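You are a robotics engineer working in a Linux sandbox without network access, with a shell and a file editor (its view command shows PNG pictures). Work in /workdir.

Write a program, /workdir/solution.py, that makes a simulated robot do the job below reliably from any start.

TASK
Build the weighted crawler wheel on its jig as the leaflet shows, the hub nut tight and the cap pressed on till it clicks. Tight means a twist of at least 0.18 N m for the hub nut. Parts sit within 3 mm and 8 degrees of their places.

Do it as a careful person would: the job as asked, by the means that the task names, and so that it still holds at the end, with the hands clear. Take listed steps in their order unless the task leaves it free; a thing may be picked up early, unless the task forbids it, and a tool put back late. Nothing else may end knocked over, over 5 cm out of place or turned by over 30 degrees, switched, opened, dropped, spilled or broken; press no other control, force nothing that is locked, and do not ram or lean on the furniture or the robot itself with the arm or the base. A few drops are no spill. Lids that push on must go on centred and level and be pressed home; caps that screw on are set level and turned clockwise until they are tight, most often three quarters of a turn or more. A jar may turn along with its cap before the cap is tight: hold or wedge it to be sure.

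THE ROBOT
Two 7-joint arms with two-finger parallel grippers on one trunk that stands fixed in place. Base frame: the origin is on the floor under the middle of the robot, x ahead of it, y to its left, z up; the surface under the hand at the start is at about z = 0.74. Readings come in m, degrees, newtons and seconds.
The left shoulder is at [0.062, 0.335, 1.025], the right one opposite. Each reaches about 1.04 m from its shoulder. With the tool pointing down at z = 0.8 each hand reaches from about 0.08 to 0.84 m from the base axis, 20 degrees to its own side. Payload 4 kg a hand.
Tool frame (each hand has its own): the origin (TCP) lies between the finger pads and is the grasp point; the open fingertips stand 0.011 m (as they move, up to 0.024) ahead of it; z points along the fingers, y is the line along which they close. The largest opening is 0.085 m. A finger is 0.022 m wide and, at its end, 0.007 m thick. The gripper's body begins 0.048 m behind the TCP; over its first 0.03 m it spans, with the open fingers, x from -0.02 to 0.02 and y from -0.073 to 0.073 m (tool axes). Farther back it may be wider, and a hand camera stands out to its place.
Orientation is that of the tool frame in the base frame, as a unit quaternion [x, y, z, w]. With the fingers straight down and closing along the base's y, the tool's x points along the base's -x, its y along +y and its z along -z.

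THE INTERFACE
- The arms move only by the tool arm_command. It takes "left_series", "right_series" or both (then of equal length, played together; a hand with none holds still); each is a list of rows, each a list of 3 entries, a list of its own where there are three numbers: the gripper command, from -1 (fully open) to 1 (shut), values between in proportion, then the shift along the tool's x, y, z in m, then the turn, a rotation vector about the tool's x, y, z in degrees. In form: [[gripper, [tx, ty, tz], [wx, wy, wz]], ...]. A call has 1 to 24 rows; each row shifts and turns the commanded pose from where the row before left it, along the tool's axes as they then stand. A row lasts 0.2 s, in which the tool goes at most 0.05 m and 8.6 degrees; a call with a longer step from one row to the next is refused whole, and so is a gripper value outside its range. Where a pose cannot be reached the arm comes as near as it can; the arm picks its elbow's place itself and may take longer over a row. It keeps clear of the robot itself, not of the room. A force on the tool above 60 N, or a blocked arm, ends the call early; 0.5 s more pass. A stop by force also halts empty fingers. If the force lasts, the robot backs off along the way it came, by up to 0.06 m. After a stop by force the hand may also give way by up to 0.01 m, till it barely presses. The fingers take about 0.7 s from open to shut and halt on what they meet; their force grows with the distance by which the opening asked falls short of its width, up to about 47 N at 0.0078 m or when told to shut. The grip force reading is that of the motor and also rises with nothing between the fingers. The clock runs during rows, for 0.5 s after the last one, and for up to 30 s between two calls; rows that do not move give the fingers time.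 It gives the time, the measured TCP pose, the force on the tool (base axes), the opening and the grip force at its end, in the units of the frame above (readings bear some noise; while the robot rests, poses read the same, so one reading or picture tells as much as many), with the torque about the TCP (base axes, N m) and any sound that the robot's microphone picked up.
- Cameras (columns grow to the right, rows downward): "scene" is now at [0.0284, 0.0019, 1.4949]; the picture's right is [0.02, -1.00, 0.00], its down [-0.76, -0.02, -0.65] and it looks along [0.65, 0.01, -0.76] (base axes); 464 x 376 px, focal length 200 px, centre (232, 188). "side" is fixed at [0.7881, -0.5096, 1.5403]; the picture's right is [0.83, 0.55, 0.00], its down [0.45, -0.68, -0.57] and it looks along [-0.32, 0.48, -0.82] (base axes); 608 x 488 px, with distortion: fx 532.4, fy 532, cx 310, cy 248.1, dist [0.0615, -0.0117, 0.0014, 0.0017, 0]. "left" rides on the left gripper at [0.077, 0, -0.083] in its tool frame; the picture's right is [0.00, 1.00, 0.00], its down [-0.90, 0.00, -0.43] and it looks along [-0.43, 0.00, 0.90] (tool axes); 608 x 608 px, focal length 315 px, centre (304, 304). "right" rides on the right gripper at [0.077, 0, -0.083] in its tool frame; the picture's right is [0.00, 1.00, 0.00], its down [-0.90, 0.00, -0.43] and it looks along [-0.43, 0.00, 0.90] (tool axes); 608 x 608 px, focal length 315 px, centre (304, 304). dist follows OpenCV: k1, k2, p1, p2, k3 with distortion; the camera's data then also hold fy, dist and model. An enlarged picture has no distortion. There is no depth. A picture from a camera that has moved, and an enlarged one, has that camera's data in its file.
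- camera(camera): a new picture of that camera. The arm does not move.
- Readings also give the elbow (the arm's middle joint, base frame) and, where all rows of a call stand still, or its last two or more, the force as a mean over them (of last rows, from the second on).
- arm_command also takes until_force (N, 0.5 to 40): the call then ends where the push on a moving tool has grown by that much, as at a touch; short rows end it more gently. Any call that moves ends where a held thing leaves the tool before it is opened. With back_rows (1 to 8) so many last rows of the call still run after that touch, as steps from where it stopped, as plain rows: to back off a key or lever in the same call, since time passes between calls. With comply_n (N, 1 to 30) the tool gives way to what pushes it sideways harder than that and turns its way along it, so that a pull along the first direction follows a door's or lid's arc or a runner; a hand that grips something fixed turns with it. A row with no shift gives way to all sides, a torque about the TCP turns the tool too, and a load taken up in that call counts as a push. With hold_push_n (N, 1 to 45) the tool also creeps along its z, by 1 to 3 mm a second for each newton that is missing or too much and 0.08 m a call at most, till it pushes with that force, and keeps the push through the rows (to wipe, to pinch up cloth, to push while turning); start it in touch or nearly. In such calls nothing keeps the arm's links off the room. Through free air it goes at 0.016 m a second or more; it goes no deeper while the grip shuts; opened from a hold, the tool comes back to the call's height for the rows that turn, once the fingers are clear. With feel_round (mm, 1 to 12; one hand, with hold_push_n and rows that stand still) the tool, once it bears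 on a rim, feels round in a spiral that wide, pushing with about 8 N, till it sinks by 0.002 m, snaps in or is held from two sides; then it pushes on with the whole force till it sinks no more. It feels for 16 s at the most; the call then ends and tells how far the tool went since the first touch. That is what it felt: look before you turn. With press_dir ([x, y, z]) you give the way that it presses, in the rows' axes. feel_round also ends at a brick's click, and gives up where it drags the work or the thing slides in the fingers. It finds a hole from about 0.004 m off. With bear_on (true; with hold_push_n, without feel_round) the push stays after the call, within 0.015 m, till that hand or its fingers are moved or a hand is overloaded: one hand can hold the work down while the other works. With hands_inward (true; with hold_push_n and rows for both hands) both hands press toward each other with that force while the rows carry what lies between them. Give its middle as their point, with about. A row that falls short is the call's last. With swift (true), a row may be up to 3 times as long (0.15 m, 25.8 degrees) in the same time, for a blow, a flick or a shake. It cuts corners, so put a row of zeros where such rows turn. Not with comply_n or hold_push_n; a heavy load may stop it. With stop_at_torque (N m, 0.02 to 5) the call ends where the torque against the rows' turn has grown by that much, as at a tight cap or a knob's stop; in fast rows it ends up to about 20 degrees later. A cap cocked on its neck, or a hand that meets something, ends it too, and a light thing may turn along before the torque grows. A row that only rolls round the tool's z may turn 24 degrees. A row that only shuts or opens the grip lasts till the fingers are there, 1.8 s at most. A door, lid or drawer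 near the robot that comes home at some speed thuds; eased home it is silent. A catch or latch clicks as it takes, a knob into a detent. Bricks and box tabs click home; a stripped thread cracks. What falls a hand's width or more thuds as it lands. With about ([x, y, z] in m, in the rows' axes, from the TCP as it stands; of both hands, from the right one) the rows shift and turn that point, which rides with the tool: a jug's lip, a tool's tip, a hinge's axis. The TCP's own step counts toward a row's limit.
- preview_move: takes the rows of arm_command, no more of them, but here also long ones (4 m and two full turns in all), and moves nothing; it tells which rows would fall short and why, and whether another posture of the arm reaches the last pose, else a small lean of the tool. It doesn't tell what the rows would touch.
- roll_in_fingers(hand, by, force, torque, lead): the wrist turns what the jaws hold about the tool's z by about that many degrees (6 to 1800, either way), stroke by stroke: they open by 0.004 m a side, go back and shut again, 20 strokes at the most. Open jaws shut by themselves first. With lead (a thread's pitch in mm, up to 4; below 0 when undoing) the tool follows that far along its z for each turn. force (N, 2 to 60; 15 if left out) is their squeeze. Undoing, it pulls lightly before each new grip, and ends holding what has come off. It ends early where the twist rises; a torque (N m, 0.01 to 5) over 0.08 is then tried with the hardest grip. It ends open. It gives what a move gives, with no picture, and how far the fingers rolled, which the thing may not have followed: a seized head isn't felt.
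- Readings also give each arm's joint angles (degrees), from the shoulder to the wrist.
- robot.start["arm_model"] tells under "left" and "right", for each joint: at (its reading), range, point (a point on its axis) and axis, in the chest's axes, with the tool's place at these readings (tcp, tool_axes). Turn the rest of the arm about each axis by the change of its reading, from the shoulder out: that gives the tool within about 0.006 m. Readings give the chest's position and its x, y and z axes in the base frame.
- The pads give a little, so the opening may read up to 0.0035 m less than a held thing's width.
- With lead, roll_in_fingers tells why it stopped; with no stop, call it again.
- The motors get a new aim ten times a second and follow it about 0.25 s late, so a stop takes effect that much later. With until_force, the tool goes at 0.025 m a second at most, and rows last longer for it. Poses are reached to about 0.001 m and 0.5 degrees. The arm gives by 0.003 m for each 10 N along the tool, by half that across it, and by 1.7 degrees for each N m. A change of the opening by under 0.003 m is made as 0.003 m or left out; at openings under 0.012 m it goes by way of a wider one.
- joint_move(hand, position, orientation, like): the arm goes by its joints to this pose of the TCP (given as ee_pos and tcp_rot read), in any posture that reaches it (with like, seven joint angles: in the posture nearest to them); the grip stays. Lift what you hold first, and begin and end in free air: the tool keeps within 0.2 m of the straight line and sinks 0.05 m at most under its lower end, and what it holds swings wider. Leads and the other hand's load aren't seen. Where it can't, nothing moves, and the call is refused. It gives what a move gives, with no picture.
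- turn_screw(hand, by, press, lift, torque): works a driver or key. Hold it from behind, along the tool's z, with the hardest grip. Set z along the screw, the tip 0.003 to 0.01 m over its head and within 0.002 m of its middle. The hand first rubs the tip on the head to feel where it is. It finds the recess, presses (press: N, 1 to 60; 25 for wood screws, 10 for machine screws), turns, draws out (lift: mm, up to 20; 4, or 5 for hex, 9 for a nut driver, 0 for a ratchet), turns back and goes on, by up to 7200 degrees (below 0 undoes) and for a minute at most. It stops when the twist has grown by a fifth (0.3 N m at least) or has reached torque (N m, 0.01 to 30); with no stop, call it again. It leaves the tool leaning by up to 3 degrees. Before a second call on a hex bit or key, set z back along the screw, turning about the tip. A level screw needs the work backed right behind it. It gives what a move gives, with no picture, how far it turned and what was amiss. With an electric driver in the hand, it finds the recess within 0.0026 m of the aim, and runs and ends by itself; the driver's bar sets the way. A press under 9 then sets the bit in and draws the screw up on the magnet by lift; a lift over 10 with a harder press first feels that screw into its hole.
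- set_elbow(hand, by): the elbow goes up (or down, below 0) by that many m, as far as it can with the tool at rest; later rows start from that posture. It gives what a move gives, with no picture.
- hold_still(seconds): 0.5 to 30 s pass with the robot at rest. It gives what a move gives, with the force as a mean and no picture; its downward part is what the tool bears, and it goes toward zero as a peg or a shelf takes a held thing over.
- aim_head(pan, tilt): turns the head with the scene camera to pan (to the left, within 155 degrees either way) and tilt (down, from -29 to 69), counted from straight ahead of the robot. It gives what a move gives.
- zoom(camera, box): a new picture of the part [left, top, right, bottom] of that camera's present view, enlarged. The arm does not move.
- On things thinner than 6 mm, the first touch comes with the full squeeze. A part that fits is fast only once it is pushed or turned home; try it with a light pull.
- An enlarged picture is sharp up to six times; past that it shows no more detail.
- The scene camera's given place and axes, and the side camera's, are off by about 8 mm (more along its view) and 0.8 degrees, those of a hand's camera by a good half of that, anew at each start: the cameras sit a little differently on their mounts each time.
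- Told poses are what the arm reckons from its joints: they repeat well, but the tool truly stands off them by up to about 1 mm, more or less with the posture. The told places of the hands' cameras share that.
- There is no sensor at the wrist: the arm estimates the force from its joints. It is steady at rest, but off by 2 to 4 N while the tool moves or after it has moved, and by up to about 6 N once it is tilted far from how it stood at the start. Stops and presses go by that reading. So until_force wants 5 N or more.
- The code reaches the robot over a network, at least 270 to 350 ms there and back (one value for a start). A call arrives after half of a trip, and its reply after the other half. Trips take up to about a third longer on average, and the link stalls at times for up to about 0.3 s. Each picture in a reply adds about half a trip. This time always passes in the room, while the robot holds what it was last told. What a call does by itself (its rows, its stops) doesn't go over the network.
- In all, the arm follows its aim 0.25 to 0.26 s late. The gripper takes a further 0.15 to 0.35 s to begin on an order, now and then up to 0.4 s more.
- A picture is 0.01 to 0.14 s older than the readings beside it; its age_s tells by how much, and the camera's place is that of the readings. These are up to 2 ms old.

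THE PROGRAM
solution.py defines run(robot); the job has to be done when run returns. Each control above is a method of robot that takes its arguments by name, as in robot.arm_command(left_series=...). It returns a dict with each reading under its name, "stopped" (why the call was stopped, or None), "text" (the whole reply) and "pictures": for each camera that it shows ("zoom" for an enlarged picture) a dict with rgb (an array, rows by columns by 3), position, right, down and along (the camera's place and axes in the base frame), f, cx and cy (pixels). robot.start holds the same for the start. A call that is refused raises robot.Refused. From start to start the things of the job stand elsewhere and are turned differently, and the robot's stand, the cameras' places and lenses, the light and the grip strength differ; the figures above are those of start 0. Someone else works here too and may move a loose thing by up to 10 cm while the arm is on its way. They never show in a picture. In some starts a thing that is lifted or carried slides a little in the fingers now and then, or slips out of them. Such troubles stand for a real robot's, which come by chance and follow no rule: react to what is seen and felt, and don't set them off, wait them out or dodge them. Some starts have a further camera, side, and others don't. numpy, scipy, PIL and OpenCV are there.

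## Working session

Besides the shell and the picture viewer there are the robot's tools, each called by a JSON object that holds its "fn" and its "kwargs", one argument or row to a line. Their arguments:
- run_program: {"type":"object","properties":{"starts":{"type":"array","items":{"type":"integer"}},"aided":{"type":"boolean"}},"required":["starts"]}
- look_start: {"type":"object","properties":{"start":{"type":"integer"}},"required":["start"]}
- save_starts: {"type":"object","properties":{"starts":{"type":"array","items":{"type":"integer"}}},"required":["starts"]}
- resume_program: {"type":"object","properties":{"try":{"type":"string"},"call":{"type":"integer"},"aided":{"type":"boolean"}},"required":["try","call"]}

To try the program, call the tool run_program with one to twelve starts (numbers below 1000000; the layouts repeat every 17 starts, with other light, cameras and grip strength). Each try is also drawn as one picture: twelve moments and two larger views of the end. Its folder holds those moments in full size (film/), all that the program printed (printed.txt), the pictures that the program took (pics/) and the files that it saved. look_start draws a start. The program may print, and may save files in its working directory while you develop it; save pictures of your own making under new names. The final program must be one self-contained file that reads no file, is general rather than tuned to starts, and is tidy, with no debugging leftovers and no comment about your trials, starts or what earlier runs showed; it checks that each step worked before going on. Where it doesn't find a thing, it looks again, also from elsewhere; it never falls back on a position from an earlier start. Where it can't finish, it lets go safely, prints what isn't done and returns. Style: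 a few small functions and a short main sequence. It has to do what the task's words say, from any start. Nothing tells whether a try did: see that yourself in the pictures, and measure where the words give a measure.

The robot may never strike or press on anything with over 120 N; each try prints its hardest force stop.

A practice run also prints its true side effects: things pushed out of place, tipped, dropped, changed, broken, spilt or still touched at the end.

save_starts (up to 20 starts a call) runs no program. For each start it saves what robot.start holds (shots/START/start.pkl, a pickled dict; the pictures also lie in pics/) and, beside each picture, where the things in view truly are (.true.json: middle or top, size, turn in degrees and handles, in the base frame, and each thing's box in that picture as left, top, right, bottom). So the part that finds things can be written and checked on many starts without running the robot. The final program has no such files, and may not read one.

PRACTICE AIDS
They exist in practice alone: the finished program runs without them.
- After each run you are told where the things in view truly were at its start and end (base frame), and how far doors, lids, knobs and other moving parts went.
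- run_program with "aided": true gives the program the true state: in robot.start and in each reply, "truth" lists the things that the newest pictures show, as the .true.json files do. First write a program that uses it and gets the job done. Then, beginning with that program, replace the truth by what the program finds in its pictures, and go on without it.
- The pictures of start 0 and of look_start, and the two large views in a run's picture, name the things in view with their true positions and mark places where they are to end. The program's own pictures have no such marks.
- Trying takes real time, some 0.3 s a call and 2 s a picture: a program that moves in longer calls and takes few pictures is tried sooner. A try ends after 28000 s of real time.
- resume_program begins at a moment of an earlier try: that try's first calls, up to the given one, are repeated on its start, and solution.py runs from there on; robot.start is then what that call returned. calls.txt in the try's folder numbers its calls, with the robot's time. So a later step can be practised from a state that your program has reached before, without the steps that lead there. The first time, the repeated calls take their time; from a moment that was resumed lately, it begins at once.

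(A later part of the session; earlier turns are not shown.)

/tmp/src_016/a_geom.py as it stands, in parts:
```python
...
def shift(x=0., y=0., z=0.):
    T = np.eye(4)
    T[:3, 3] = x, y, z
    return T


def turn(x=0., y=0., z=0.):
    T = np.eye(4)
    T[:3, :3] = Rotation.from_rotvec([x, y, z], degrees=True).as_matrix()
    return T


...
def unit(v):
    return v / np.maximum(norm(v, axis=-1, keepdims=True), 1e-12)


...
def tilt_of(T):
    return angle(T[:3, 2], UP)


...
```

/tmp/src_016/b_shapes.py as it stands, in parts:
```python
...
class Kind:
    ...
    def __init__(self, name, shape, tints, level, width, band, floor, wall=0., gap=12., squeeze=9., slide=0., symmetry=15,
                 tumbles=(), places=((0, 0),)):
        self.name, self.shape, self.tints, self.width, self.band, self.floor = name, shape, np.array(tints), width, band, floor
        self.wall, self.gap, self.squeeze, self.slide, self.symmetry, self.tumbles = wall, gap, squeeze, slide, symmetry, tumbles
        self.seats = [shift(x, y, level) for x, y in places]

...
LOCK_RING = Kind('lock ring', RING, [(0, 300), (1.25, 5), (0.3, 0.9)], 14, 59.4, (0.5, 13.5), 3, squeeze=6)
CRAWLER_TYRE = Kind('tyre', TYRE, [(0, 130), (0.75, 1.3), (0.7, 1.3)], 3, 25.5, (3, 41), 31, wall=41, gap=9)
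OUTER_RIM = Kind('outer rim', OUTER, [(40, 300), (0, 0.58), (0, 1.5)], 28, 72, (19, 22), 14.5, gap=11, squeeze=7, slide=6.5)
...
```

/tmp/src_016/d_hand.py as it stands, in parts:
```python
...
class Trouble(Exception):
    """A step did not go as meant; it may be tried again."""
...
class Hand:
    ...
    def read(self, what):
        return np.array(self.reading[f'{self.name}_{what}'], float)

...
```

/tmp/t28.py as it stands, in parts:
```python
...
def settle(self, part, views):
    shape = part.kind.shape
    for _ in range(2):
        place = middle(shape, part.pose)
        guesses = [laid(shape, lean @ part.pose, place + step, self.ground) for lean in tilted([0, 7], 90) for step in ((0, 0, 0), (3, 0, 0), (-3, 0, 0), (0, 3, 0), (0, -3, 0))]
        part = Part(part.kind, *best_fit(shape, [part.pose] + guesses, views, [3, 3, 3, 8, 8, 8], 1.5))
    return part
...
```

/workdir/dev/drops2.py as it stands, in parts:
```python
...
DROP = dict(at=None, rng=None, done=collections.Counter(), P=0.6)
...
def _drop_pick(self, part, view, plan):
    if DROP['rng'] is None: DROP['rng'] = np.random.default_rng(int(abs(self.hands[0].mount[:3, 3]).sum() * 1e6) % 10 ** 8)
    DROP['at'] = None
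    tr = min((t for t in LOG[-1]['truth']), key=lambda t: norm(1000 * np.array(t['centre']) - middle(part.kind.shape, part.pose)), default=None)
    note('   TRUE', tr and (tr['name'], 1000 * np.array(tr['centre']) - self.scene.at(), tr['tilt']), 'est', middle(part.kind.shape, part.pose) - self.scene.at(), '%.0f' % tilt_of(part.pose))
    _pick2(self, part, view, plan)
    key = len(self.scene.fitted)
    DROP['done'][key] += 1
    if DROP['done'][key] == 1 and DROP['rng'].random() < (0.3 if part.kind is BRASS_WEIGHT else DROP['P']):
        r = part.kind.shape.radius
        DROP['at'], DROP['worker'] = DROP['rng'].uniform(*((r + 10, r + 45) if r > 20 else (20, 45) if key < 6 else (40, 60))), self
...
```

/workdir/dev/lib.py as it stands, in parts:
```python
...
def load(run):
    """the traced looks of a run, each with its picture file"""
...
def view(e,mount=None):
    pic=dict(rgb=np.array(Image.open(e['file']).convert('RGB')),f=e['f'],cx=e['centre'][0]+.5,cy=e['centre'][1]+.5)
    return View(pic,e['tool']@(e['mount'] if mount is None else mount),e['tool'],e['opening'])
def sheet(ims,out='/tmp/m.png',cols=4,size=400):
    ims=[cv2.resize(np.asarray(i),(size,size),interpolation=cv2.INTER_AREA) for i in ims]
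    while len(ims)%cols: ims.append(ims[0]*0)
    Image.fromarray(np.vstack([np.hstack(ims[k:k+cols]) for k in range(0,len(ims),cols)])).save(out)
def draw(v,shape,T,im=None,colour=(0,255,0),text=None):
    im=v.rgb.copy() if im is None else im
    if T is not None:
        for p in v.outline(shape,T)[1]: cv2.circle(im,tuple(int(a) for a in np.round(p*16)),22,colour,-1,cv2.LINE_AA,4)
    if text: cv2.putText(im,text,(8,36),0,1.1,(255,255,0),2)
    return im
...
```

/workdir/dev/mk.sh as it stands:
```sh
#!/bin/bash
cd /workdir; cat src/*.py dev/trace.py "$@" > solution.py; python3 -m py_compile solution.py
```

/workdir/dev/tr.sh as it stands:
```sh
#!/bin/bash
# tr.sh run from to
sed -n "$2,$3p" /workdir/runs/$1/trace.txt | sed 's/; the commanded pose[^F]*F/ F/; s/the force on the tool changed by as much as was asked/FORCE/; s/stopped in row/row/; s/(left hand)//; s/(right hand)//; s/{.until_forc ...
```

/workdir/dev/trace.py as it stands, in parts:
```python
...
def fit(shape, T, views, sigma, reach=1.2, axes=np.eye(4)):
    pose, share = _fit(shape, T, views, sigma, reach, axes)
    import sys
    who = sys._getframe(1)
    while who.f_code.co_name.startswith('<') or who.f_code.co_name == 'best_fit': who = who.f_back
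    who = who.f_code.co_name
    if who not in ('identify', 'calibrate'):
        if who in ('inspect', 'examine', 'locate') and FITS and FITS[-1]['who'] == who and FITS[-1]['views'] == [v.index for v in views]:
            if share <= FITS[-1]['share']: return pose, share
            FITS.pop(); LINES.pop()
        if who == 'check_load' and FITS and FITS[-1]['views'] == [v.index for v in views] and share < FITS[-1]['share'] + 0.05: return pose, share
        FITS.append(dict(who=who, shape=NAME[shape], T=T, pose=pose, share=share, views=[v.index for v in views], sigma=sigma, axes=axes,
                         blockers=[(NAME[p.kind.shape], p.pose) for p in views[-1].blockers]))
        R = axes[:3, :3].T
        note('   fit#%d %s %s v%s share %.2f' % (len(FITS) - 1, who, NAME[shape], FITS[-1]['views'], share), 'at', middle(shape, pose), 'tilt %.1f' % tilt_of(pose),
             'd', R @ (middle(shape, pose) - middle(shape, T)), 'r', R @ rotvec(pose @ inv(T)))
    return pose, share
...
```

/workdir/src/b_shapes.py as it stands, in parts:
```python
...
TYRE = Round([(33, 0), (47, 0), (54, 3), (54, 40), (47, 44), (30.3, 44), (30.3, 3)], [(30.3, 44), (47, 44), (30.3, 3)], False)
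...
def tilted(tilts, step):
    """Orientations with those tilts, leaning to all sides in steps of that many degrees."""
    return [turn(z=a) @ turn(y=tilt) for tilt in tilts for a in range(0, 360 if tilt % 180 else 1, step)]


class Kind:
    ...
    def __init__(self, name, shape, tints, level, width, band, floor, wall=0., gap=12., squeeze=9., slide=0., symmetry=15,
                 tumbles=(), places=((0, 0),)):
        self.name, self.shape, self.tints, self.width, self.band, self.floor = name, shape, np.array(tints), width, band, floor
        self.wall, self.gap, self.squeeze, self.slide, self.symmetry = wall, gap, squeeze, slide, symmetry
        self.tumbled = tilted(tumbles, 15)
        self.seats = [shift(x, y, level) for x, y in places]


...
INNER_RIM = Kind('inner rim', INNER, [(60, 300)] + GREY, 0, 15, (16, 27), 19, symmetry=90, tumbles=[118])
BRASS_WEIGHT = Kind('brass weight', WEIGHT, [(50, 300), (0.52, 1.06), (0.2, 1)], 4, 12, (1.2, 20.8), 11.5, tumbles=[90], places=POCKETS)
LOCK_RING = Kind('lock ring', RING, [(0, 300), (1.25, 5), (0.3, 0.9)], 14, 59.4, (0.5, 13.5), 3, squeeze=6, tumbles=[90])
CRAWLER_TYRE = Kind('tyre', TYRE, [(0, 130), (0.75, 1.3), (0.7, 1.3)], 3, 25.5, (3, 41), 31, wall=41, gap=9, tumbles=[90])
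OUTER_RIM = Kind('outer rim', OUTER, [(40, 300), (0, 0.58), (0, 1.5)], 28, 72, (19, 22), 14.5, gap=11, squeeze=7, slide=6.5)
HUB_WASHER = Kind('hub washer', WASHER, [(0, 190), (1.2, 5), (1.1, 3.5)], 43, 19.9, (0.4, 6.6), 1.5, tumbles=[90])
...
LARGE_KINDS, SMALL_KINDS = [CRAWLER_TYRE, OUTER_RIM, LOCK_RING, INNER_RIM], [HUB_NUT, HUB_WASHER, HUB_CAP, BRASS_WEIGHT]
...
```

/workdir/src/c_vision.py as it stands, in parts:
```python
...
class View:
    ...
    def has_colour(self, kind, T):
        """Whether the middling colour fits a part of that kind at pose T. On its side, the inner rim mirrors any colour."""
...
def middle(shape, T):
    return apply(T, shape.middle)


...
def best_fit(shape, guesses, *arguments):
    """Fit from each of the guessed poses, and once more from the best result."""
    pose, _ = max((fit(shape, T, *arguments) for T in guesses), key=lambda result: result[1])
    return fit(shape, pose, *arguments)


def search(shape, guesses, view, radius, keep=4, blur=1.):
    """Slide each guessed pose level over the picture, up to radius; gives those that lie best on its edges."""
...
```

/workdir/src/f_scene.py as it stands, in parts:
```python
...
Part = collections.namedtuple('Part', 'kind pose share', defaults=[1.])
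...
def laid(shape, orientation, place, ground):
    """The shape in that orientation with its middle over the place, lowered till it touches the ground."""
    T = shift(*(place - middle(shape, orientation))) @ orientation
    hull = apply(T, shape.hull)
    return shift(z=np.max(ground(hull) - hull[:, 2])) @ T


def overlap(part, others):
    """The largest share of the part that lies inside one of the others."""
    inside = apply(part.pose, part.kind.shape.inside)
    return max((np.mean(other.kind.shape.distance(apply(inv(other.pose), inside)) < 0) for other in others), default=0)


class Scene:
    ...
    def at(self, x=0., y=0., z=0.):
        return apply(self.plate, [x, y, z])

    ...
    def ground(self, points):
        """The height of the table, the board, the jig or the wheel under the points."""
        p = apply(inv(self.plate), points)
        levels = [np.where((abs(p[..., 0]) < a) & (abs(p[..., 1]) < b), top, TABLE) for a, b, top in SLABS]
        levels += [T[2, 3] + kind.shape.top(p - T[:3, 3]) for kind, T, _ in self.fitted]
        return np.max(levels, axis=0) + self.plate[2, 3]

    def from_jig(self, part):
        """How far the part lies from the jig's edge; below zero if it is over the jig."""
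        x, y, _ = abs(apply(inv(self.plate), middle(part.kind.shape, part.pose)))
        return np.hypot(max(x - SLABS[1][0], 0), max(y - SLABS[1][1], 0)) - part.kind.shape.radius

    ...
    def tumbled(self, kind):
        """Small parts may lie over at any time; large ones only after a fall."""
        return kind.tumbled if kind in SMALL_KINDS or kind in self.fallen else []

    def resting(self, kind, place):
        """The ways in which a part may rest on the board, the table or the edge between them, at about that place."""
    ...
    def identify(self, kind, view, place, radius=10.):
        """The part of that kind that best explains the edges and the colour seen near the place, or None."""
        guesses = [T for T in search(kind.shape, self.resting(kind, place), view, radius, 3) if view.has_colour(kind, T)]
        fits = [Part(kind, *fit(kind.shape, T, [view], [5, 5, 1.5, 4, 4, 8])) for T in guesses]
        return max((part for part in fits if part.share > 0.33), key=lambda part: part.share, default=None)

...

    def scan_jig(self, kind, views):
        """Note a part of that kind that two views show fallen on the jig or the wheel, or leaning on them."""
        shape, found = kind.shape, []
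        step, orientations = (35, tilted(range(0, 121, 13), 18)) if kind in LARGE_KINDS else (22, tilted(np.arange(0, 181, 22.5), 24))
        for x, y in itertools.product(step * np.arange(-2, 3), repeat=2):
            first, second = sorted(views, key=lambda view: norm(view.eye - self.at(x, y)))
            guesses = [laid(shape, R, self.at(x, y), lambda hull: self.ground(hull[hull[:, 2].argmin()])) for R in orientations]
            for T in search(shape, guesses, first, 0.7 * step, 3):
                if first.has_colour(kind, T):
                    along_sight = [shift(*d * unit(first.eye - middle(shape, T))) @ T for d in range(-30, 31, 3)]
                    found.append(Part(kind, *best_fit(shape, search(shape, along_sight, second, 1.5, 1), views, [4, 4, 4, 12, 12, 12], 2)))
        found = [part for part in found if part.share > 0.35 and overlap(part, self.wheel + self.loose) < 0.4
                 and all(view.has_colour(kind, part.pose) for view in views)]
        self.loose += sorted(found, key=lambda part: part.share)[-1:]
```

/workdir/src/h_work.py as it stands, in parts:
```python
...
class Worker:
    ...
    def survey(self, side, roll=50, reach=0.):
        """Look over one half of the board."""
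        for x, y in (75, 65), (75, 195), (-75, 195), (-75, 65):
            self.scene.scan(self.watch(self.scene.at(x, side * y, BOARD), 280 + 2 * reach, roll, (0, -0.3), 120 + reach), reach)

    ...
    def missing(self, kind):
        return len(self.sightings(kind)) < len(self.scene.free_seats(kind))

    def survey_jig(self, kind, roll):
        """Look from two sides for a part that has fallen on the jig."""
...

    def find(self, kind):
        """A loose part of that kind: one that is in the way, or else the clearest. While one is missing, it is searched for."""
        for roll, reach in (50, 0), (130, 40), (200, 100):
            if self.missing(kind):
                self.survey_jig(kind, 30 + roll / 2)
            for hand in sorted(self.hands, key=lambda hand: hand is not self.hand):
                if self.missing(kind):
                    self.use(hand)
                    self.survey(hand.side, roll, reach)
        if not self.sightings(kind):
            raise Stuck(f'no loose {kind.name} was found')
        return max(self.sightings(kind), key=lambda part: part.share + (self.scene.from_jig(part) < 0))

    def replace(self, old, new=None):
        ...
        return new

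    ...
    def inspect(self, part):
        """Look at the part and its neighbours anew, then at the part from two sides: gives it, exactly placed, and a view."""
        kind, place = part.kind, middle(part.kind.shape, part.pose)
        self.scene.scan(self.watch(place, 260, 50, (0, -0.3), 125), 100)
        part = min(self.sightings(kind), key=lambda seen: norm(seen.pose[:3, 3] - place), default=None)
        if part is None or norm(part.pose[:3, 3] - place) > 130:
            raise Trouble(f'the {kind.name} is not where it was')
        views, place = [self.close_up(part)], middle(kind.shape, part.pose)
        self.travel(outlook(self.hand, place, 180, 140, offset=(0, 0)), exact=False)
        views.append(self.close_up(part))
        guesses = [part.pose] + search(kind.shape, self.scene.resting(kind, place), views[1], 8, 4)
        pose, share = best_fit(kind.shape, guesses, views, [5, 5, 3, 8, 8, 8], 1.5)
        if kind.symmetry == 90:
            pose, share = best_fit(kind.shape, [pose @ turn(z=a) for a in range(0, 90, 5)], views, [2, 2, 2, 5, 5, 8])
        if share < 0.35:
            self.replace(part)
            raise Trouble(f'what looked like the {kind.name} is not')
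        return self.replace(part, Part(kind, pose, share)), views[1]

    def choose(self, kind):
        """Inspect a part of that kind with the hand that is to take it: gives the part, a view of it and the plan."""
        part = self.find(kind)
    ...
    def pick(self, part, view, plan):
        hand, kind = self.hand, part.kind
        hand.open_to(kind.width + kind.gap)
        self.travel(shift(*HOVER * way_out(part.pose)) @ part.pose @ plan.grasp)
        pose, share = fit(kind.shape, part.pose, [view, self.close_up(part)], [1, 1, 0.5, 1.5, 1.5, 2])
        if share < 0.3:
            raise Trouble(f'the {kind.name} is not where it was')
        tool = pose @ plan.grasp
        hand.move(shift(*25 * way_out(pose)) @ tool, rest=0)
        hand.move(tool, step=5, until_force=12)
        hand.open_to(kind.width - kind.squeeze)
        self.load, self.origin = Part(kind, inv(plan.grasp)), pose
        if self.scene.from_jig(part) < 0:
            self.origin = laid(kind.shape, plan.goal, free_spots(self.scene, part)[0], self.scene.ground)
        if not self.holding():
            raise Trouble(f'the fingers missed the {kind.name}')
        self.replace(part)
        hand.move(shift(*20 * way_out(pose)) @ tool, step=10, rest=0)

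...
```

```bash
cd /workdir; python3 - <<'E'
def sub(f,a,b,n=1):
    s=open(f).read(); assert s.count(a)==n,(f,a,s.count(a)); open(f,'w').write(s.replace(a,b))
f='src/b_shapes.py'
sub(f,"31, wall=41, gap=9, tumbles=[90])","31, wall=41, gap=9)")
sub(f,"squeeze=7, slide=6.5)","squeeze=7, slide=6.5, tumbles=[70])")
sub(f,'''        self.wall, self.gap, self.squeeze, self.slide, self.symmetry = wall, gap, squeeze, slide, symmetry
        self.tumbled = tilted(tumbles, 15)
''','''        self.wall, self.gap, self.squeeze, self.slide, self.symmetry, self.tumbles = wall, gap, squeeze, slide, symmetry, tumbles
''')
f='src/f_scene.py'
sub(f,"return kind.tumbled if kind in SMALL_KINDS","return tilted(kind.tumbles, 15) if kind in SMALL_KINDS")
sub(f,'''def overlap(''','''def credible(part):
    """Whether enough of a part's edges were found. The outer rim shows few of them when it stands on edge."""
    return part.share > (0.18 if part.kind is OUTER_RIM and tilt_of(part.pose) > 55 else 0.33)


def overlap(''')
sub(f,"max((part for part in fits if part.share > 0.33), key","max(filter(credible, fits), key")
s=open(f).read(); a=s.index("    def scan_jig(")
s=s[:a]+'''    def settle(self, part, views):
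        """Fit a part on the jig anew, from poses near its own in which it rests on what is under it."""
        shape, steps = part.kind.shape, [(0, 0, 0), (3, 0, 0), (-3, 0, 0), (0, 3, 0), (0, -3, 0)]
        for _ in range(2):
            guesses = [laid(shape, lean @ part.pose, middle(shape, part.pose) + step, self.ground) for lean in tilted([0, 7], 90) for step in steps]
            part = Part(part.kind, *best_fit(shape, [part.pose] + guesses, views, [3, 3, 3, 8, 8, 8], 1.5))
        return part

    def scan_jig(self, kind, views):
        """Note a part of that kind that two views show fallen on the jig or the wheel, or leaning on them."""
        def possible(part):
            return overlap(part, self.wheel + self.loose) < 0.4 and all(view.has_colour(kind, part.pose) for view in views)

        shape, found = kind.shape, []
        spacing, step, blur = (35, 12, 2) if kind in LARGE_KINDS else (22, 20, 1)
        for x, y, tilt in itertools.product(range(-2, 3), range(-2, 3), range(0, max(kind.tumbles, default=36) + step + 1, step)):
            place = self.at(spacing * x, spacing * y)
            first, second = sorted(views, key=lambda view: norm(view.eye - place))
            guesses = [laid(shape, R, place, lambda hull: self.ground(hull[hull[:, 2].argmin()])) for R in tilted([tilt], 20)]
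            T = search(shape, guesses, first, 0.7 * spacing, 1, blur)[0]
            if first.has_colour(kind, T):
                along_sight = [shift(*d * unit(first.eye - middle(shape, T))) @ T for d in range(-32, 33, 4)]
                found.append(Part(kind, *fit(shape, search(shape, along_sight, second, 2, 1, blur)[0], views, [4, 4, 4, 12, 12, 12], 3)))
        found = [self.settle(part, views) for part in sorted(filter(possible, found), key=lambda part: part.share)[-4:]]
        self.loose += sorted(filter(possible, filter(credible, found)), key=lambda part: part.share)[-1:]
'''
open(f,'w').write(s)
f='src/h_work.py'
sub(f,'''            if self.missing(kind):
                self.survey_jig(kind, 30 + roll / 2)
''','')
sub(f,'''                    self.survey(hand.side, roll, reach)
''','''                    self.survey(hand.side, roll, reach)
            if self.missing(kind):
                self.survey_jig(kind, 30 + roll / 2)
''')
sub(f,'''        guesses = [part.pose] + search(kind.shape, self.scene.resting(kind, place), views[1], 8, 4)
        pose, share = best_fit(kind.shape, guesses, views, [5, 5, 3, 8, 8, 8], 1.5)
        if kind.symmetry == 90:
            pose, share = best_fit(kind.shape, [pose @ turn(z=a) for a in range(0, 90, 5)], views, [2, 2, 2, 5, 5, 8])
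        if share < 0.35:
            self.replace(part)
            raise Trouble(f'what looked like the {kind.name} is not')
        return self.replace(part, Part(kind, pose, share)), views[1]
''','''        guesses = [part.pose] + search(kind.shape, self.scene.resting(kind, place), views[1], 8, 4)
        seen = Part(kind, *best_fit(kind.shape, guesses, views, [5, 5, 3, 8, 8, 8], 1.5))
        if self.scene.from_jig(part) < 0:
            seen = self.scene.settle(seen, views)
        if kind.symmetry == 90:
            seen = Part(kind, *best_fit(kind.shape, [seen.pose @ turn(z=a) for a in range(0, 90, 5)], views, [2, 2, 2, 5, 5, 8]))
        if not credible(seen):
            self.replace(part)
            raise Trouble(f'what looked like the {kind.name} is not')
        return self.replace(part, seen), views[1]
''')
sub(f,"        if share < 0.3:\n            raise Trouble(f'the {kind.name} is not where it was')","        if not credible(Part(kind, pose, share + 0.03)):\n            raise Trouble(f'the {kind.name} is not where it was')")
sub('dev/trace.py',"if who not in ('identify', 'calibrate'):","if who not in ('identify', 'calibrate', 'scan_jig'):")
sub('dev/trace.py',"if who in ('inspect', 'examine', 'locate') and","if who in ('inspect', 'examine', 'locate', 'settle') and")
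sub('dev/drops2.py',"(0.3 if part.kind is BRASS_WEIGHT else DROP['P'])","(0.15 if part.kind is BRASS_WEIGHT else 0.9 if part.kind in (OUTER_RIM, INNER_RIM) else 0.5)")
E
grep -h "fit#.* pick " runs/01[3-6]_start*/trace.txt | sed 's/.*pick \([A-Z]*\).*share \([0-9.]*\).*/\2 \1/' | sort -n | head -8 | tr '\n' ' '
OMP_NUM_THREADS=1 python3 /tmp/t24.py | head -9
```

```text
0.00 WEIGHT 0.01 RING 0.03 OUTER 0.29 WEIGHT 0.38 TYRE 0.41 OUTER 0.44 TYRE 0.52 CAP 32 (208, 209) outer rim n7 47s ([76, 2, 16], 69, 0.25) cost 2.9 room 8.6 lean 29 goal [ -0. 125. -10.] 1s
32 (218, 219) outer rim n7 46s ([77, 4, 21], 61, 0.28) cost 0.9 room 15.1 lean 28 goal [ -0. 125. -10.] 1s
32 (228, 229) outer rim n7 44s ([76, 4, 24], 63, 0.23) cost 0.9 room 17.4 lean 28 goal [ -0. 125. -10.] 1s
38 (131, 132) outer rim n7 46s ([60, -38, 22], 74, 0.31) cost 0.6 room 14.3 lean 31 goal [  35. -125.  -10.] 1s
38 (141, 142) outer rim n7 47s ([62, -39, 22], 74, 0.27) cost 0.6 room 5.8 lean 41 goal [ -70. -125.  -10.] 1s
38 (151, 152) outer rim n7 46s ([60, -38, 18], 73, 0.2) cost 0.5 room 6.4 lean 37 goal [  35. -125.  -10.] 1s
25 (191, 192) outer rim n7 48s ([-47, -59, 21], 66, 0.51) cost 0.2 room 23.1 lean 21 goal [ 35. 125. -10.] 3s
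25 (201, 202) outer rim n7 43s ([-47, -58, 24], 65, 0.27) cost 0.1 room 22.2 lean 21 goal [ -0. 125. -10.] 2s
25 (211, 212) outer rim n7 45s ([-47, -59, 22], 66, 0.48) cost 0.2 room 22.9 lean 21 goal [ 35. 125. -10.] 2s
```

```bash
cd /workdir; python3 - <<'E'
def sub(f,a,b,n=1):
    s=open(f).read(); assert s.count(a)==n,(f,a,s.count(a)); open(f,'w').write(s.replace(a,b))
sub('src/h_work.py',"Part(kind, pose, share + 0.03)","Part(kind, pose, share)")
E
dev/mk.sh dev/drops2.py; OMP_NUM_THREADS=1 python3 /tmp/t3.py runs/007_start14 runs/007_start23 | cut -c1-150
```

```text
14 IN0.51 WE0.81 WE0.61 WE0.65 WE0.64 RI0.71 TY0.91 OU0.80 WA0.57 NU0.66 CA0.82 18s
     false: 
23 IN0.61 WE0.59 WE0.62 WE0.62 WE0.59 RI0.74 TY0.91 OU0.78 WA0.57 NU0.56 CA0.45 16s
     false: 
```

{"fn": "run_program", "kwargs": {
  "starts": [32,33,38,25],
  "aided": true
}}

```text
start 32: the program ran to its end; ended at 879 s after 355 calls; force stops 0; side effects: none; picture: runs/017_start32/film.png
truly, at the start (base frame, m): inner rim middle [0.517, 0.064, 0.779], turned -8.0 degrees; brass weight middle [0.556, -0.211, 0.757], turned 88.0 degrees; brass weight middle [0.657, -0.153, 0.757], turned -25.0 degrees; brass weight middle [0.565, -0.275, 0.757], turned -46.0 degrees; brass weight middle [0.713, -0.187, 0.757], turned 66.0 degrees; green lock ring middle [0.491, 0.163, 0.751], turned -107.0 degrees; crawler tyre middle [0.687, 0.112, 0.768], turned 119.0 degrees; outer rim middle [0.712, -0.066, 0.757], turned 95.0 degrees; hub washer middle [0.606, -0.271, 0.749], turned -86.0 degrees; hub nut middle [0.535, -0.044, 0.751], turned 166.0 degrees; hub cap middle [0.623, -0.119, 0.752], turned -97.0 degrees; folded club t-shirt middle [0.551, -0.428, 0.771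], turned -89.0 degrees; caddy middle [0.532, 0.317, 0.757], turned -90.0 degrees; folded club t-shirt middle [0.549, -0.436, 0.75], turned -91.0 degrees; transponder middle [0.665, 0.26, 0.748], turned -102.0 degrees; stopwatch middle [0.671, 0.337, 0.748], turned -82.0 degrees
truly, at the end (base frame, m): inner rim middle [0.598, 0.027, 0.785], turned -4.0 degrees; brass weight middle [0.556, -0.211, 0.757], turned 88.0 degrees; brass weight middle [0.657, -0.153, 0.757], turned -25.0 degrees; brass weight middle [0.565, -0.275, 0.757], turned -46.0 degrees; brass weight middle [0.713, -0.187, 0.757], turned 66.0 degrees; green lock ring middle [0.491, 0.163, 0.751], turned -107.0 degrees; crawler tyre middle [0.687, 0.112, 0.768], turned 119.0 degrees; outer rim middle [0.712, -0.066, 0.757], turned 95.0 degrees; hub washer middle [0.606, -0.271, 0.749], turned -86.0 degrees; hub nut middle [0.535, -0.044, 0.751], turned 166.0 degrees; hub cap middle [0.623, -0.119, 0.752], turned -97.0 degrees; caddy middle [0.532, 0.317, 0.757], turned -90.0 degrees; folded club t-shirt middle [0.551, -0.428, 0.771], turned -89.0 degrees; folded club t-shirt middle [0.549, -0.436, 0.75], turned -91.0 degrees
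Trying again: dropped on purpose.
Trying again: what looked like the inner rim is not.
Trying again: the inner rim is not where it was.
Trying again: the inner rim is not where it was.
Trying again: the inner rim is not where it was.
Trying again: the inner rim is not where it was.
Trying again: the inner rim is not where it was.
Trying again: the inner rim is not where it was.
Trying again: the inner rim is not where it was.
Trying again: the inner rim is not where it was.
Stopped: it did not work in several tries. Not done: fit the inner rim, fit the brass weight, fit the brass weight, fit the brass weight, fit the brass weight, fit the lock ring, fit the tyre, fit the outer rim, fit the hub washer, fit the hub nut, tighten the hub nut, fit the hub cap, press the cap home.

start 33: the program ran to its end; ended at 2048 s after 879 calls; force stops 0; side effects: none; picture: runs/017_start33/film.png
truly, at the start (base frame, m): inner rim middle [0.526, 0.228, 0.779], turned -76.0 degrees; brass weight middle [0.523, -0.12, 0.757], turned 126.0 degrees; brass weight middle [0.749, 0.148, 0.751], turned 32.0 degrees; brass weight middle [0.698, 0.072, 0.757], turned 60.0 degrees; brass weight middle [0.527, 0.09, 0.757], turned 158.0 degrees; green lock ring middle [0.555, 0.315, 0.753], turned -90.0 degrees; crawler tyre middle [0.679, 0.299, 0.768], turned -87.0 degrees; outer rim middle [0.679, -0.069, 0.757], turned -148.0 degrees; hub washer middle [0.717, 0.015, 0.749], turned 41.0 degrees; hub nut middle [0.536, 0.132, 0.751], turned 139.0 degrees; hub cap middle [0.592, -0.05, 0.752], turned -52.0 degrees; wheel jig middle [0.615, 0.105, 0.755], turned -90.0 degrees; folded club t-shirt middle [0.551, -0.278, 0.771], turned -89.0 degrees; caddy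 middle [0.532, 0.467, 0.757], turned -90.0 degrees; wheel kit board middle [0.615, 0.105, 0.745], turned -90.0 degrees; folded club t-shirt middle [0.549, -0.286, 0.75], turned -91.0 degrees
truly, at the end (base frame, m): inner rim middle [0.616, 0.104, 0.789], turned -91.0 degrees; brass weight middle [0.597, 0.105, 0.771], turned 66.0 degrees; brass weight middle [0.616, 0.123, 0.771], turned -69.0 degrees; brass weight middle [0.635, 0.104, 0.771], turned 59.0 degrees; brass weight middle [0.615, 0.086, 0.771], turned 29.0 degrees; green lock ring middle [0.616, 0.103, 0.777], turned 89.0 degrees; crawler tyre middle [0.616, 0.105, 0.781], turned -136.0 degrees; outer rim middle [0.616, 0.104, 0.795], turned -174.0 degrees; hub washer middle [0.616, 0.104, 0.802], turned -66.0 degrees; hub nut middle [0.616, 0.104, 0.811], turned -134.0 degrees; hub cap middle [0.616, 0.104, 0.824], turned -159.0 degrees; folded club t-shirt middle [0.551, -0.278, 0.771], turned -89.0 degrees; folded club t-shirt middle [0.549, -0.286, 0.75], turned -91.0 degrees; caddy middle [0.532, 0.467, 0.757], turned -90.0 degrees
Trying again: dropped on purpose.
Trying again: dropped on purpose.
Trying again: dropped on purpose.
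Trying again: stopped in row 20 (left hand): the held thing left the tool; the commanded pose is now the measured one.
Trying again: the tyre is not where it was.
Trying again: dropped on purpose.
Trying again: stopped in row 6 (right hand): the held thing left the tool; the commanded pose is now the measured one.
Trying again: dropped on purpose.
Trying again: dropped on purpose.
Trying again: dropped on purpose.
The wheel is built.

start 38: the program ran to its end; ended at 2118 s after 848 calls; force stops 0; side effects: none; picture: runs/017_start38/film.png
truly, at the start (base frame, m): inner rim middle [0.517, -0.013, 0.779], turned 80.0 degrees; brass weight middle [0.485, -0.131, 0.751], turned -164.0 degrees; brass weight middle [0.603, -0.114, 0.757], turned 143.0 degrees; brass weight middle [0.712, -0.118, 0.757], turned -69.0 degrees; brass weight middle [0.695, 0.045, 0.757], turned -163.0 degrees; green lock ring middle [0.531, 0.332, 0.753], turned -73.0 degrees; crawler tyre middle [0.665, 0.26, 0.768], turned -90.0 degrees; outer rim middle [0.711, -0.017, 0.757], turned 89.0 degrees; hub washer middle [0.496, 0.058, 0.747], turned -31.0 degrees; hub nut middle [0.734, 0.091, 0.749], turned 136.0 degrees; hub cap middle [0.532, 0.111, 0.752], turned 95.0 degrees; folded club t-shirt middle [0.551, -0.278, 0.771], turned -89.0 degrees; folded club t-shirt middle [0.549, -0.286, 0.75], turned -91.0 degrees; wheel jig middle [0.615, 0.105, 0.755], turned -90.0 degrees; caddy middle [0.532, 0.467, 0.757], turned -90.0 degrees; wheel kit board middle [0.615, 0.105, 0.745], turned -90.0 degrees
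truly, at the end (base frame, m): inner rim middle [0.616, 0.105, 0.789], turned 177.0 degrees; brass weight middle [0.597, 0.106, 0.771], turned -76.0 degrees; brass weight middle [0.615, 0.086, 0.771], turned 49.0 degrees; brass weight middle [0.617, 0.124, 0.771], turned 75.0 degrees; brass weight middle [0.634, 0.104, 0.771], turned -77.0 degrees; green lock ring middle [0.615, 0.104, 0.777], turned 105.0 degrees; crawler tyre middle [0.616, 0.104, 0.781], turned -6.0 degrees; outer rim middle [0.615, 0.105, 0.795], turned -97.0 degrees; hub washer middle [0.616, 0.105, 0.802], turned 139.0 degrees; hub nut middle [0.616, 0.105, 0.811], turned -77.0 degrees; hub cap middle [0.616, 0.105, 0.824], turned -156.0 degrees; folded club t-shirt middle [0.551, -0.278, 0.771], turned -89.0 degrees; folded club t-shirt middle [0.549, -0.286, 0.75], turned -91.0 degrees; caddy middle [0.532, 0.467, 0.757], turned -90.0 degrees
Trying again: stopped in row 11 (left hand): the held thing left the tool; the commanded pose is now the measured one.
Trying again: what looked like the inner rim is not.
Trying again: the lock ring is not where it was.
Trying again: stopped in row 6 (left hand): the held thing left the tool; the commanded pose is now the measured one.
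Trying again: dropped on purpose.
Trying again: dropped on purpose.
Trying again: dropped on purpose.
Trying again: dropped on purpose.
Trying again: dropped on purpose.
The wheel is built.

start 25: the program ran to its end; ended at 3048 s after 1076 calls; force stops 0; side effects: none; picture: runs/017_start25/film.png
truly, at the start (base frame, m): inner rim middle [0.577, 0.243, 0.779], turned 151.0 degrees; brass weight middle [0.737, -0.139, 0.757], turned 126.0 degrees; brass weight middle [0.674, -0.128, 0.757], turned 85.0 degrees; brass weight middle [0.581, -0.016, 0.757], turned -88.0 degrees; brass weight middle [0.668, -0.023, 0.757], turned -6.0 degrees; green lock ring middle [0.77, 0.037, 0.753], turned 3.0 degrees; crawler tyre middle [0.729, 0.252, 0.768], turned -25.0 degrees; outer rim middle [0.542, -0.082, 0.755], turned 177.0 degrees; hub washer middle [0.557, 0.054, 0.749], turned 45.0 degrees; hub nut middle [0.627, -0.071, 0.751], turned -163.0 degrees; hub cap middle [0.704, -0.121, 0.752], turned -5.0 degrees; folded club t-shirt middle [0.601, -0.328, 0.771], turned -89.0 degrees; folded club t-shirt middle [0.599, -0.336, 0.75], turned -91.0 degrees; wheel jig middle [0.665, 0.055, 0.755], turned -90.0 degrees; wheel kit board middle [0.665, 0.055, 0.745], turned -90.0 degrees; caddy middle [0.582, 0.417, 0.757], turned -90.0 degrees
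truly, at the end (base frame, m): inner rim middle [0.666, 0.055, 0.789], turned 0.0 degrees; brass weight middle [0.666, 0.037, 0.771], turned 33.0 degrees; brass weight middle [0.646, 0.056, 0.771], turned 70.0 degrees; brass weight middle [0.685, 0.055, 0.771], turned 2.0 degrees; brass weight middle [0.666, 0.075, 0.771], turned -97.0 degrees; green lock ring middle [0.666, 0.056, 0.777], turned 24.0 degrees; crawler tyre middle [0.666, 0.056, 0.781], turned -37.0 degrees; outer rim middle [0.597, -0.102, 0.76], turned -152.0 degrees; hub washer middle [0.557, 0.054, 0.749], turned 45.0 degrees; hub nut middle [0.611, -0.106, 0.752], turned -179.0 degrees; hub cap middle [0.704, -0.121, 0.752], turned -5.0 degrees; folded club t-shirt middle [0.601, -0.328, 0.771], turned -89.0 degrees; folded club t-shirt middle [0.599, -0.336, 0.75], turned -91.0 degrees; caddy middle [0.582, 0.417, 0.757], turned -90.0 degrees
Trying again: dropped on purpose.
Trying again: dropped on purpose.
Trying again: dropped on purpose.
Trying again: dropped on purpose.
Trying again: the outer rim is not where it was.
Trying again: the outer rim is not where it was.
Trying again: the outer rim is not where it was.
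Trying again: the outer rim is not where it was.
Trying again: the outer rim is not where it was.
Trying again: the outer rim is not where it was.
Trying again: the outer rim is not where it was.
Trying again: the outer rim is not where it was.
Trying again: the outer rim is not where it was.
Stopped: it did not work in several tries. Not done: fit the outer rim, fit the hub washer, fit the hub nut, tighten the hub nut, fit the hub cap, press the cap home.
```

```bash
cd /workdir; for s in 32 25 33 38; do echo == $s; grep -n "DROP\|TROUBLE\|JAM\|TRUE\|fit#.*\(inspect\|settle\)" runs/017_start$s/trace.txt | tr -s ' ' | sed 's/; the commanded.*//; s/array//; s/ d \[.*//' | grep -A4 "TROUBLE" | grep -v "^--\|dropped on purpose" | cut -c1-125 | head -$([ $s = 32 ] && echo 9 || echo 34); done
```

```text
== 32
14: fit#4 inspect INNER v[39, 40] share 0.16 at [ 839.76 -179.54 756.4 ] tilt 119.6
15:!! TROUBLE what looked like the inner rim is not
20:!! TROUBLE the inner rim is not where it was
25:!! TROUBLE the inner rim is not where it was
30:!! TROUBLE the inner rim is not where it was
35:!! TROUBLE the inner rim is not where it was
40:!! TROUBLE the inner rim is not where it was
45:!! TROUBLE the inner rim is not where it was
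50:!! TROUBLE the inner rim is not where it was
== 25
15: fit#4 inspect INNER v[39, 40] share 0.72 at [645.17 153.78 778.41] tilt 0.4
16: TRUE ('inner rim', ([-20.26, 97.82, 23.54]), 0) est [-20.08 98.6 22.95] 0
32: fit#10 inspect WEIGHT v[48, 49] share 0.90 at [581.44 -15.33 756.85] tilt 0.2
33: TRUE ('brass weight', ([-84.26, -71.18, 1.54]), 0) est [-83.82 -70.51 1.38] 0
79: fit#26 inspect WEIGHT v[78, 79] share 0.80 at [668.3 -22.58 756.69] tilt 0.2
80: TRUE ('brass weight', ([ 2.74, -78.18, 1.54]), 0) est [ 3.04 -77.77 1.23] 0
96: fit#32 inspect WEIGHT v[87, 88] share 0.62 at [640.15 -21.57 751.87] tilt 90.1
97: TRUE ('brass weight', ([-25.48, -77.12, -3.74]), 90) est [-25.33 -76.7 -3.87] 90
139: fit#45 inspect RING v[117, 118] share 0.85 at [807.08 6. 746.13] tilt 0.3
140: TRUE ('green lock ring', ([141.74, -50.18, -8.46]), 0) est [141.82 -49.17 -9.35] 0
157: fit#51 inspect TYRE v[126, 127] share 0.83 at [729.88 251.83 768.11] tilt 0.3
158: TRUE ('crawler tyre', ([ 63.74, 196.82, 12.54]), 0) est [ 64.62 196.65 12.65] 0
209:!! TROUBLE the outer rim is not where it was
214:!! TROUBLE the outer rim is not where it was
219:!! TROUBLE the outer rim is not where it was
224:!! TROUBLE the outer rim is not where it was
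229:!! TROUBLE the outer rim is not where it was
234:!! TROUBLE the outer rim is not where it was
239:!! TROUBLE the outer rim is not where it was
244:!! TROUBLE the outer rim is not where it was
249:!! TROUBLE the outer rim is not where it was
== 33
15: fit#4 inspect INNER v[39, 40] share 0.67 at [614.76 200.46 778.42] tilt 0.2
16: TRUE ('inner rim', ([ 0.28, 97. , 23.65]), 0) est [ 0.04 96.46 23.07] 0
33: fit#11 inspect WEIGHT v[48, 49] share 0.87 at [526.47 88.75 756.99] tilt 0.2
34: TRUE ('brass weight', ([-87.72, -14. , 1.65]), 0) est [-88.24 -15.26 1.66] 0
46: fit#15 inspect WEIGHT v[60, 61] share 0.94 at [ 522.35 -120.65 757.12] tilt 0.2
47: TRUE ('brass weight', ([ -91.96, -224.19, 1.53]), 0) est [ -92.62 -224.84 1.65] 0
63: fit#21 inspect WEIGHT v[69, 70] share 0.87 at [697.7 70.98 757.13] tilt 0.2
64: TRUE ('brass weight', ([ 83.28, -32. , 1.65]), 0) est [ 82.98 -33.04 1.8 ] 0
142: fit#47 inspect RING v[113, 114] share 0.77 at [689.08 211.61 752.36] tilt 0.2
143: TRUE ('green lock ring', ([ 75.28, 108. , -2.35]), 0) est [ 74.37 107.61 -2.98] 0
160: fit#53 inspect TYRE v[122, 123] share 0.81 at [679.21 297.63 768.16] tilt 0.2
161: TRUE ('crawler tyre', ([ 64.28, 195. , 12.65]), 0) est [ 64.5 193.62 12.83] 0
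168:!! TROUBLE stopped in row 20 (left hand): the held thing left the tool
173: fit#57 inspect TYRE v[134, 135] share 0.82 at [687.51 253.09 768.17] tilt 0.1
174: TRUE ('crawler tyre', ([ 72.28, 151. , 12.65]), 0) est [ 72.79 149.08 12.83] 0
178:!! TROUBLE the tyre is not where it was
183: fit#61 inspect TYRE v[142, 143] share 0.81 at [687.61 253.13 768.04] tilt 0.2
184: TRUE ('crawler tyre', ([ 72.28, 151. , 12.65]), 0) est [ 72.89 149.13 12.7 ] 0
198: GAP 8.4 JAM
207: fit#69 inspect OUTER v[152, 153] share 0.83 at [678.78 -69.73 756.91] tilt 0.4
220: fit#73 settle OUTER v[167, 168] share 0.53 at [620.24 32.73 778. ] tilt 74.3
221: fit#74 inspect OUTER v[170, 171] share 0.70 at [620.48 32.61 777.83] tilt 73.7
222: fit#75 settle OUTER v[170, 171] share 0.72 at [620.47 32.55 777.75] tilt 73.8
223: TRUE ('outer rim', ([ 6.04, -70.19, 22.53]), 74) est [ 5.5 -71.6 22.34] 74
230:!! TROUBLE stopped in row 6 (right hand): the held thing left the tool
235: fit#79 inspect OUTER v[186, 187] share 0.90 at [621.62 276.48 756.64] tilt 0.1
236: TRUE ('outer rim', ([ 7.28, 173. , 1.65]), 0) est [ 6.9 172.48 1.3 ] 0
252: fit#85 inspect WASHER v[195, 196] share 0.74 at [716.79 13.77 749.88] tilt 0.4
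253: TRUE ('hub washer', ([102.28, -89. , -6.35]), 0) est [102.08 -90.23 -5.47] 0
265: fit#89 settle WASHER v[210, 211] share 0.67 at [650.14 75.17 807.26] tilt 9.9
266: fit#90 inspect WASHER v[213, 214] share 0.76 at [649.88 74.88 808.42] tilt 10.1
267: fit#91 settle WASHER v[213, 214] share 0.79 at [649.88 74.88 808.42] tilt 10.2
268: TRUE ('hub washer', ([ 35.28, -28. , 52.65]), 10) est [ 35.16 -29.12 53.08] 10
298: fit#102 settle NUT v[237, 238] share 0.76 at [570.89 120.78 808.85] tilt 1.1
== 38
10:!! TROUBLE stopped in row 11 (left hand): the held thing left the tool
15: fit#4 inspect INNER v[43, 44] share 0.09 at [835.96 -43.75 757.51] tilt 118.0
16:!! TROUBLE what looked like the inner rim is not
21: fit#7 settle INNER v[57, 58] share 0.45 at [624.22 184.46 784.04] tilt 8.8
22: fit#8 inspect INNER v[60, 61] share 0.76 at [623.87 184.85 784.68] tilt 8.9
23: fit#9 settle INNER v[60, 61] share 0.76 at [623.83 184.91 784.7 ] tilt 8.8
24: fit#10 inspect INNER v[60, 61] share 0.76 at [623.83 184.91 784.71] tilt 8.8
116:!! TROUBLE the lock ring is not where it was
121: fit#46 inspect RING v[116, 117] share 0.84 at [555.72 287.77 752.23] tilt 0.0
122: TRUE ('green lock ring', ([-58.96, 181.43, -2.79]), 0) est [-59.25 182.2 -3.57] 0
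129:!! TROUBLE stopped in row 6 (left hand): the held thing left the tool
134: fit#50 inspect RING v[128, 129] share 0.79 at [564.21 275.03 752.23] tilt 0.2
135: TRUE ('green lock ring', ([-50.96, 168.43, -2.79]), 0) est [-50.74 169.45 -3.54] 0
152: fit#56 inspect TYRE v[137, 138] share 0.84 at [667.15 261.09 768.41] tilt 0.1
153: TRUE ('crawler tyre', ([ 52.04, 155.43, 12.21]), 0) est [ 52.2 155.52 12.63] 0
166: fit#60 inspect TYRE v[149, 150] share 0.85 at [666.12 260.77 768.45] tilt 0.1
167: TRUE ('crawler tyre', ([ 51.04, 155.43, 12.21]), 0) est [ 51.16 155.2 12.67] 0
179: GAP 17.8 JAM
188: fit#67 inspect OUTER v[159, 160] share 0.80 at [711.01 -16.41 757. ] tilt 0.2
203: fit#72 settle OUTER v[177, 178] share 0.73 at [671.32 23.02 757.13] tilt 0.1
204: fit#73 inspect OUTER v[180, 181] share 0.87 at [671.46 22.83 756.79] tilt 0.1
205: fit#74 settle OUTER v[180, 181] share 0.87 at [671.46 22.83 756.79] tilt 0.1
206: TRUE ('outer rim', ([ 56.04, -83.57, 1.21]), 0) est [ 56.5 -82.73 1. ] 0
235: fit#84 settle WASHER v[204, 205] share 0.51 at [575.24 86.23 806.88] tilt 8.5
236: fit#85 inspect WASHER v[207, 208] share 0.82 at [575.03 86.1 808.66] tilt 9.2
237: fit#86 settle WASHER v[207, 208] share 0.84 at [575.03 86.11 808.64] tilt 9.2
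238: TRUE ('hub washer', ([-39.96, -19.57, 52.21]), 10) est [-39.93 -19.48 52.89] 9
267: fit#96 settle NUT v[231, 232] share 0.57 at [665.23 100.2 808.17] tilt 1.3
268: fit#97 inspect NUT v[234, 235] share 0.84 at [665.5 100.3 808.94] tilt 0.5
269: fit#98 settle NUT v[234, 235] share 0.83 at [665.48 100.32 808.9 ] tilt 0.5
270: TRUE ('hub nut', ([50.04, -5.57, 52.21]), 0) est [50.54 -5.27 53.15] 1
324: fit#110 settle CAP v[269, 270] share 0.82 at [568.92 106.89 809.37] tilt 0.6
325: fit#111 inspect CAP v[272, 273] share 0.93 at [568.54 106.85 809.81] tilt 0.2
326: fit#112 settle CAP v[272, 273] share 0.93 at [568.54 106.85 809.81] tilt 0.2
```

```bash
cd /workdir; dev/tr.sh 017_start33 175 199 150 | grep "fit#\|GAP\|TROUBLE"; dev/tr.sh 017_start38 112 116 150; dev/tr.sh 017_start38 172 184 150 | grep "fit#\|GAP"; python3 - <<'E'
exec(open('/workdir/dev/lib.py').read())
d=load('017_start25'); L=[e for e in d['log'] if e['radius']==125][-2:]
print([(e['i'],[(t['name'],t['centre'],t['tilt']) for t in e['truth'] if t['name'] in ('outer rim','hub nut')]) for e in L])
ims=[draw(view(L[0]),None,None,text='25')]
d=load('017_start32'); L=[e for e in d['log'] if e['radius']==125][-2:]; print([e['i'] for e in L])
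ims+=[draw(view(L[0]),None,None,text='32')]
d=load('017_start33'); f=d['fits'][58]
ims+=[draw(view(d['log'][i]),TYRE,f['pose'],text='33 %s'%f['who']) for i in f['views']]
sheet(ims,cols=4,size=380)
E
```

```text
 fit#58 pick TYRE v[135, 136] share 0.27 at [687.37 253.68 767.54] tilt 0.3 d [-0.14 0.6 -0.64] r [ 0.22 0.19 -0.01]
!! TROUBLE the tyre is not where it was
 fit#59 locate RING v[138] share 0.79 at [614.3 102.52 776.32] tilt 0.0 d [ 0.02 -0.02 -0.01] r [-0. -0. -0.]
 fit#60 examine TYRE v[139, 140] share 0.15 at [619.02 103.37 783.4 ] tilt 0.4 d [0.3 0.03 0.06] r [-0.13 -0.37 -0. ]
 fit#61 inspect TYRE v[142, 143] share 0.81 at [687.61 253.13 768.04] tilt 0.2 d [-0. 0. -0.02] r [0.01 0. 0.01]
 fit#62 pick TYRE v[143, 144] share 0.50 at [687.37 253.78 767.47] tilt 0.2 d [-0.23 0.64 -0.58] r [ 0.15 0.23 -0. ]
 fit#63 check_load TYRE v[145] share 0.56 at [670.53 137.62 878.51] tilt 0.6 d [0.71 0.26 0.29] r [ 0.45 -0.56 0. ]
 fit#64 locate STUD v[146] share 0.87 at [614.72 103.72 814.35] tilt 0.0 d [-0.17 0.01 0. ] r [-0. 0. 0.]
 fit#65 check_load TYRE v[147] share 0.63 at [614.49 103.87 859.01] tilt 0.4 d [ 0.14 0.15 -0.2 ] r [ 0.11 0.05 -0. ]
 fit#66 check_load TYRE v[147] share 0.72 at [614.15 103.95 859.46] tilt 0.4 d [ 0.1 0.11 -0.19] r [-0.01 0.03 -0. ]
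 GAP 8.4 JAM
 fit#67 check_load TYRE v[148] share 0.64 at [612.88 103.71 850.5 ] tilt 0.1 d [ 0.05 0.12 -0.22] r [-0.02 0.06 -0. ]
 TRUE ('green lock ring', array([-83.96, 226.43, -2.79]), 0) est [-84.08 227.19 -3.76] 0
PICK lock ring left t=800 cost 1.1 lean 0/0/0 held [ 0. -0. 22.16] stretch 474/605 roll 91/52 goal [ 0. 0. 14.]
 [l t=804] grip 71.4 F [-1.2 1. -1.1] p [542.3 319.5 858.1] w 71.2
 fit#43 pick RING v[109, 110] share 0.08 at [530.89 332.76 751.93] tilt 0.3 d [ 0.01 0. -0.09] r [-0.11 0.27 0. ]
!! TROUBLE the lock ring is not where it was
 fit#62 check_load TYRE v[152] share 0.79 at [672.04 138.66 879.36] tilt 0.6 d [ 0.71 -0.04 0.16] r [-0.22 -0.2 -0. ]
 fit#63 locate STUD v[153] share 0.86 at [615.49 105.19 814.79] tilt 0.0 d [ 0. 0. -0.] r [ 0. -0. 0.]
 fit#64 check_load TYRE v[154] share 0.80 at [614.68 105.07 859.5 ] tilt 0.1 d [ 0.05 0.05 -0.09] r [-0.03 -0.04 -0. ]
 GAP 17.8 JAM
 fit#65 check_load TYRE v[155] share 0.84 at [614.87 105.66 850.55] tilt 0.3 d [ 0.02 0.01 -0.05] r [-0.03 0.01 -0. ]
 GAP -0.2 
[(376, [('outer rim', [0.597, -0.102, 0.76], 175), ('hub nut', [0.611, -0.106, 0.752], 5)]), (405, [('outer rim', [0.597, -0.102, 0.76], 175), ('hub nut', [0.611, -0.106, 0.752], 5)])]
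[95, 110]
```

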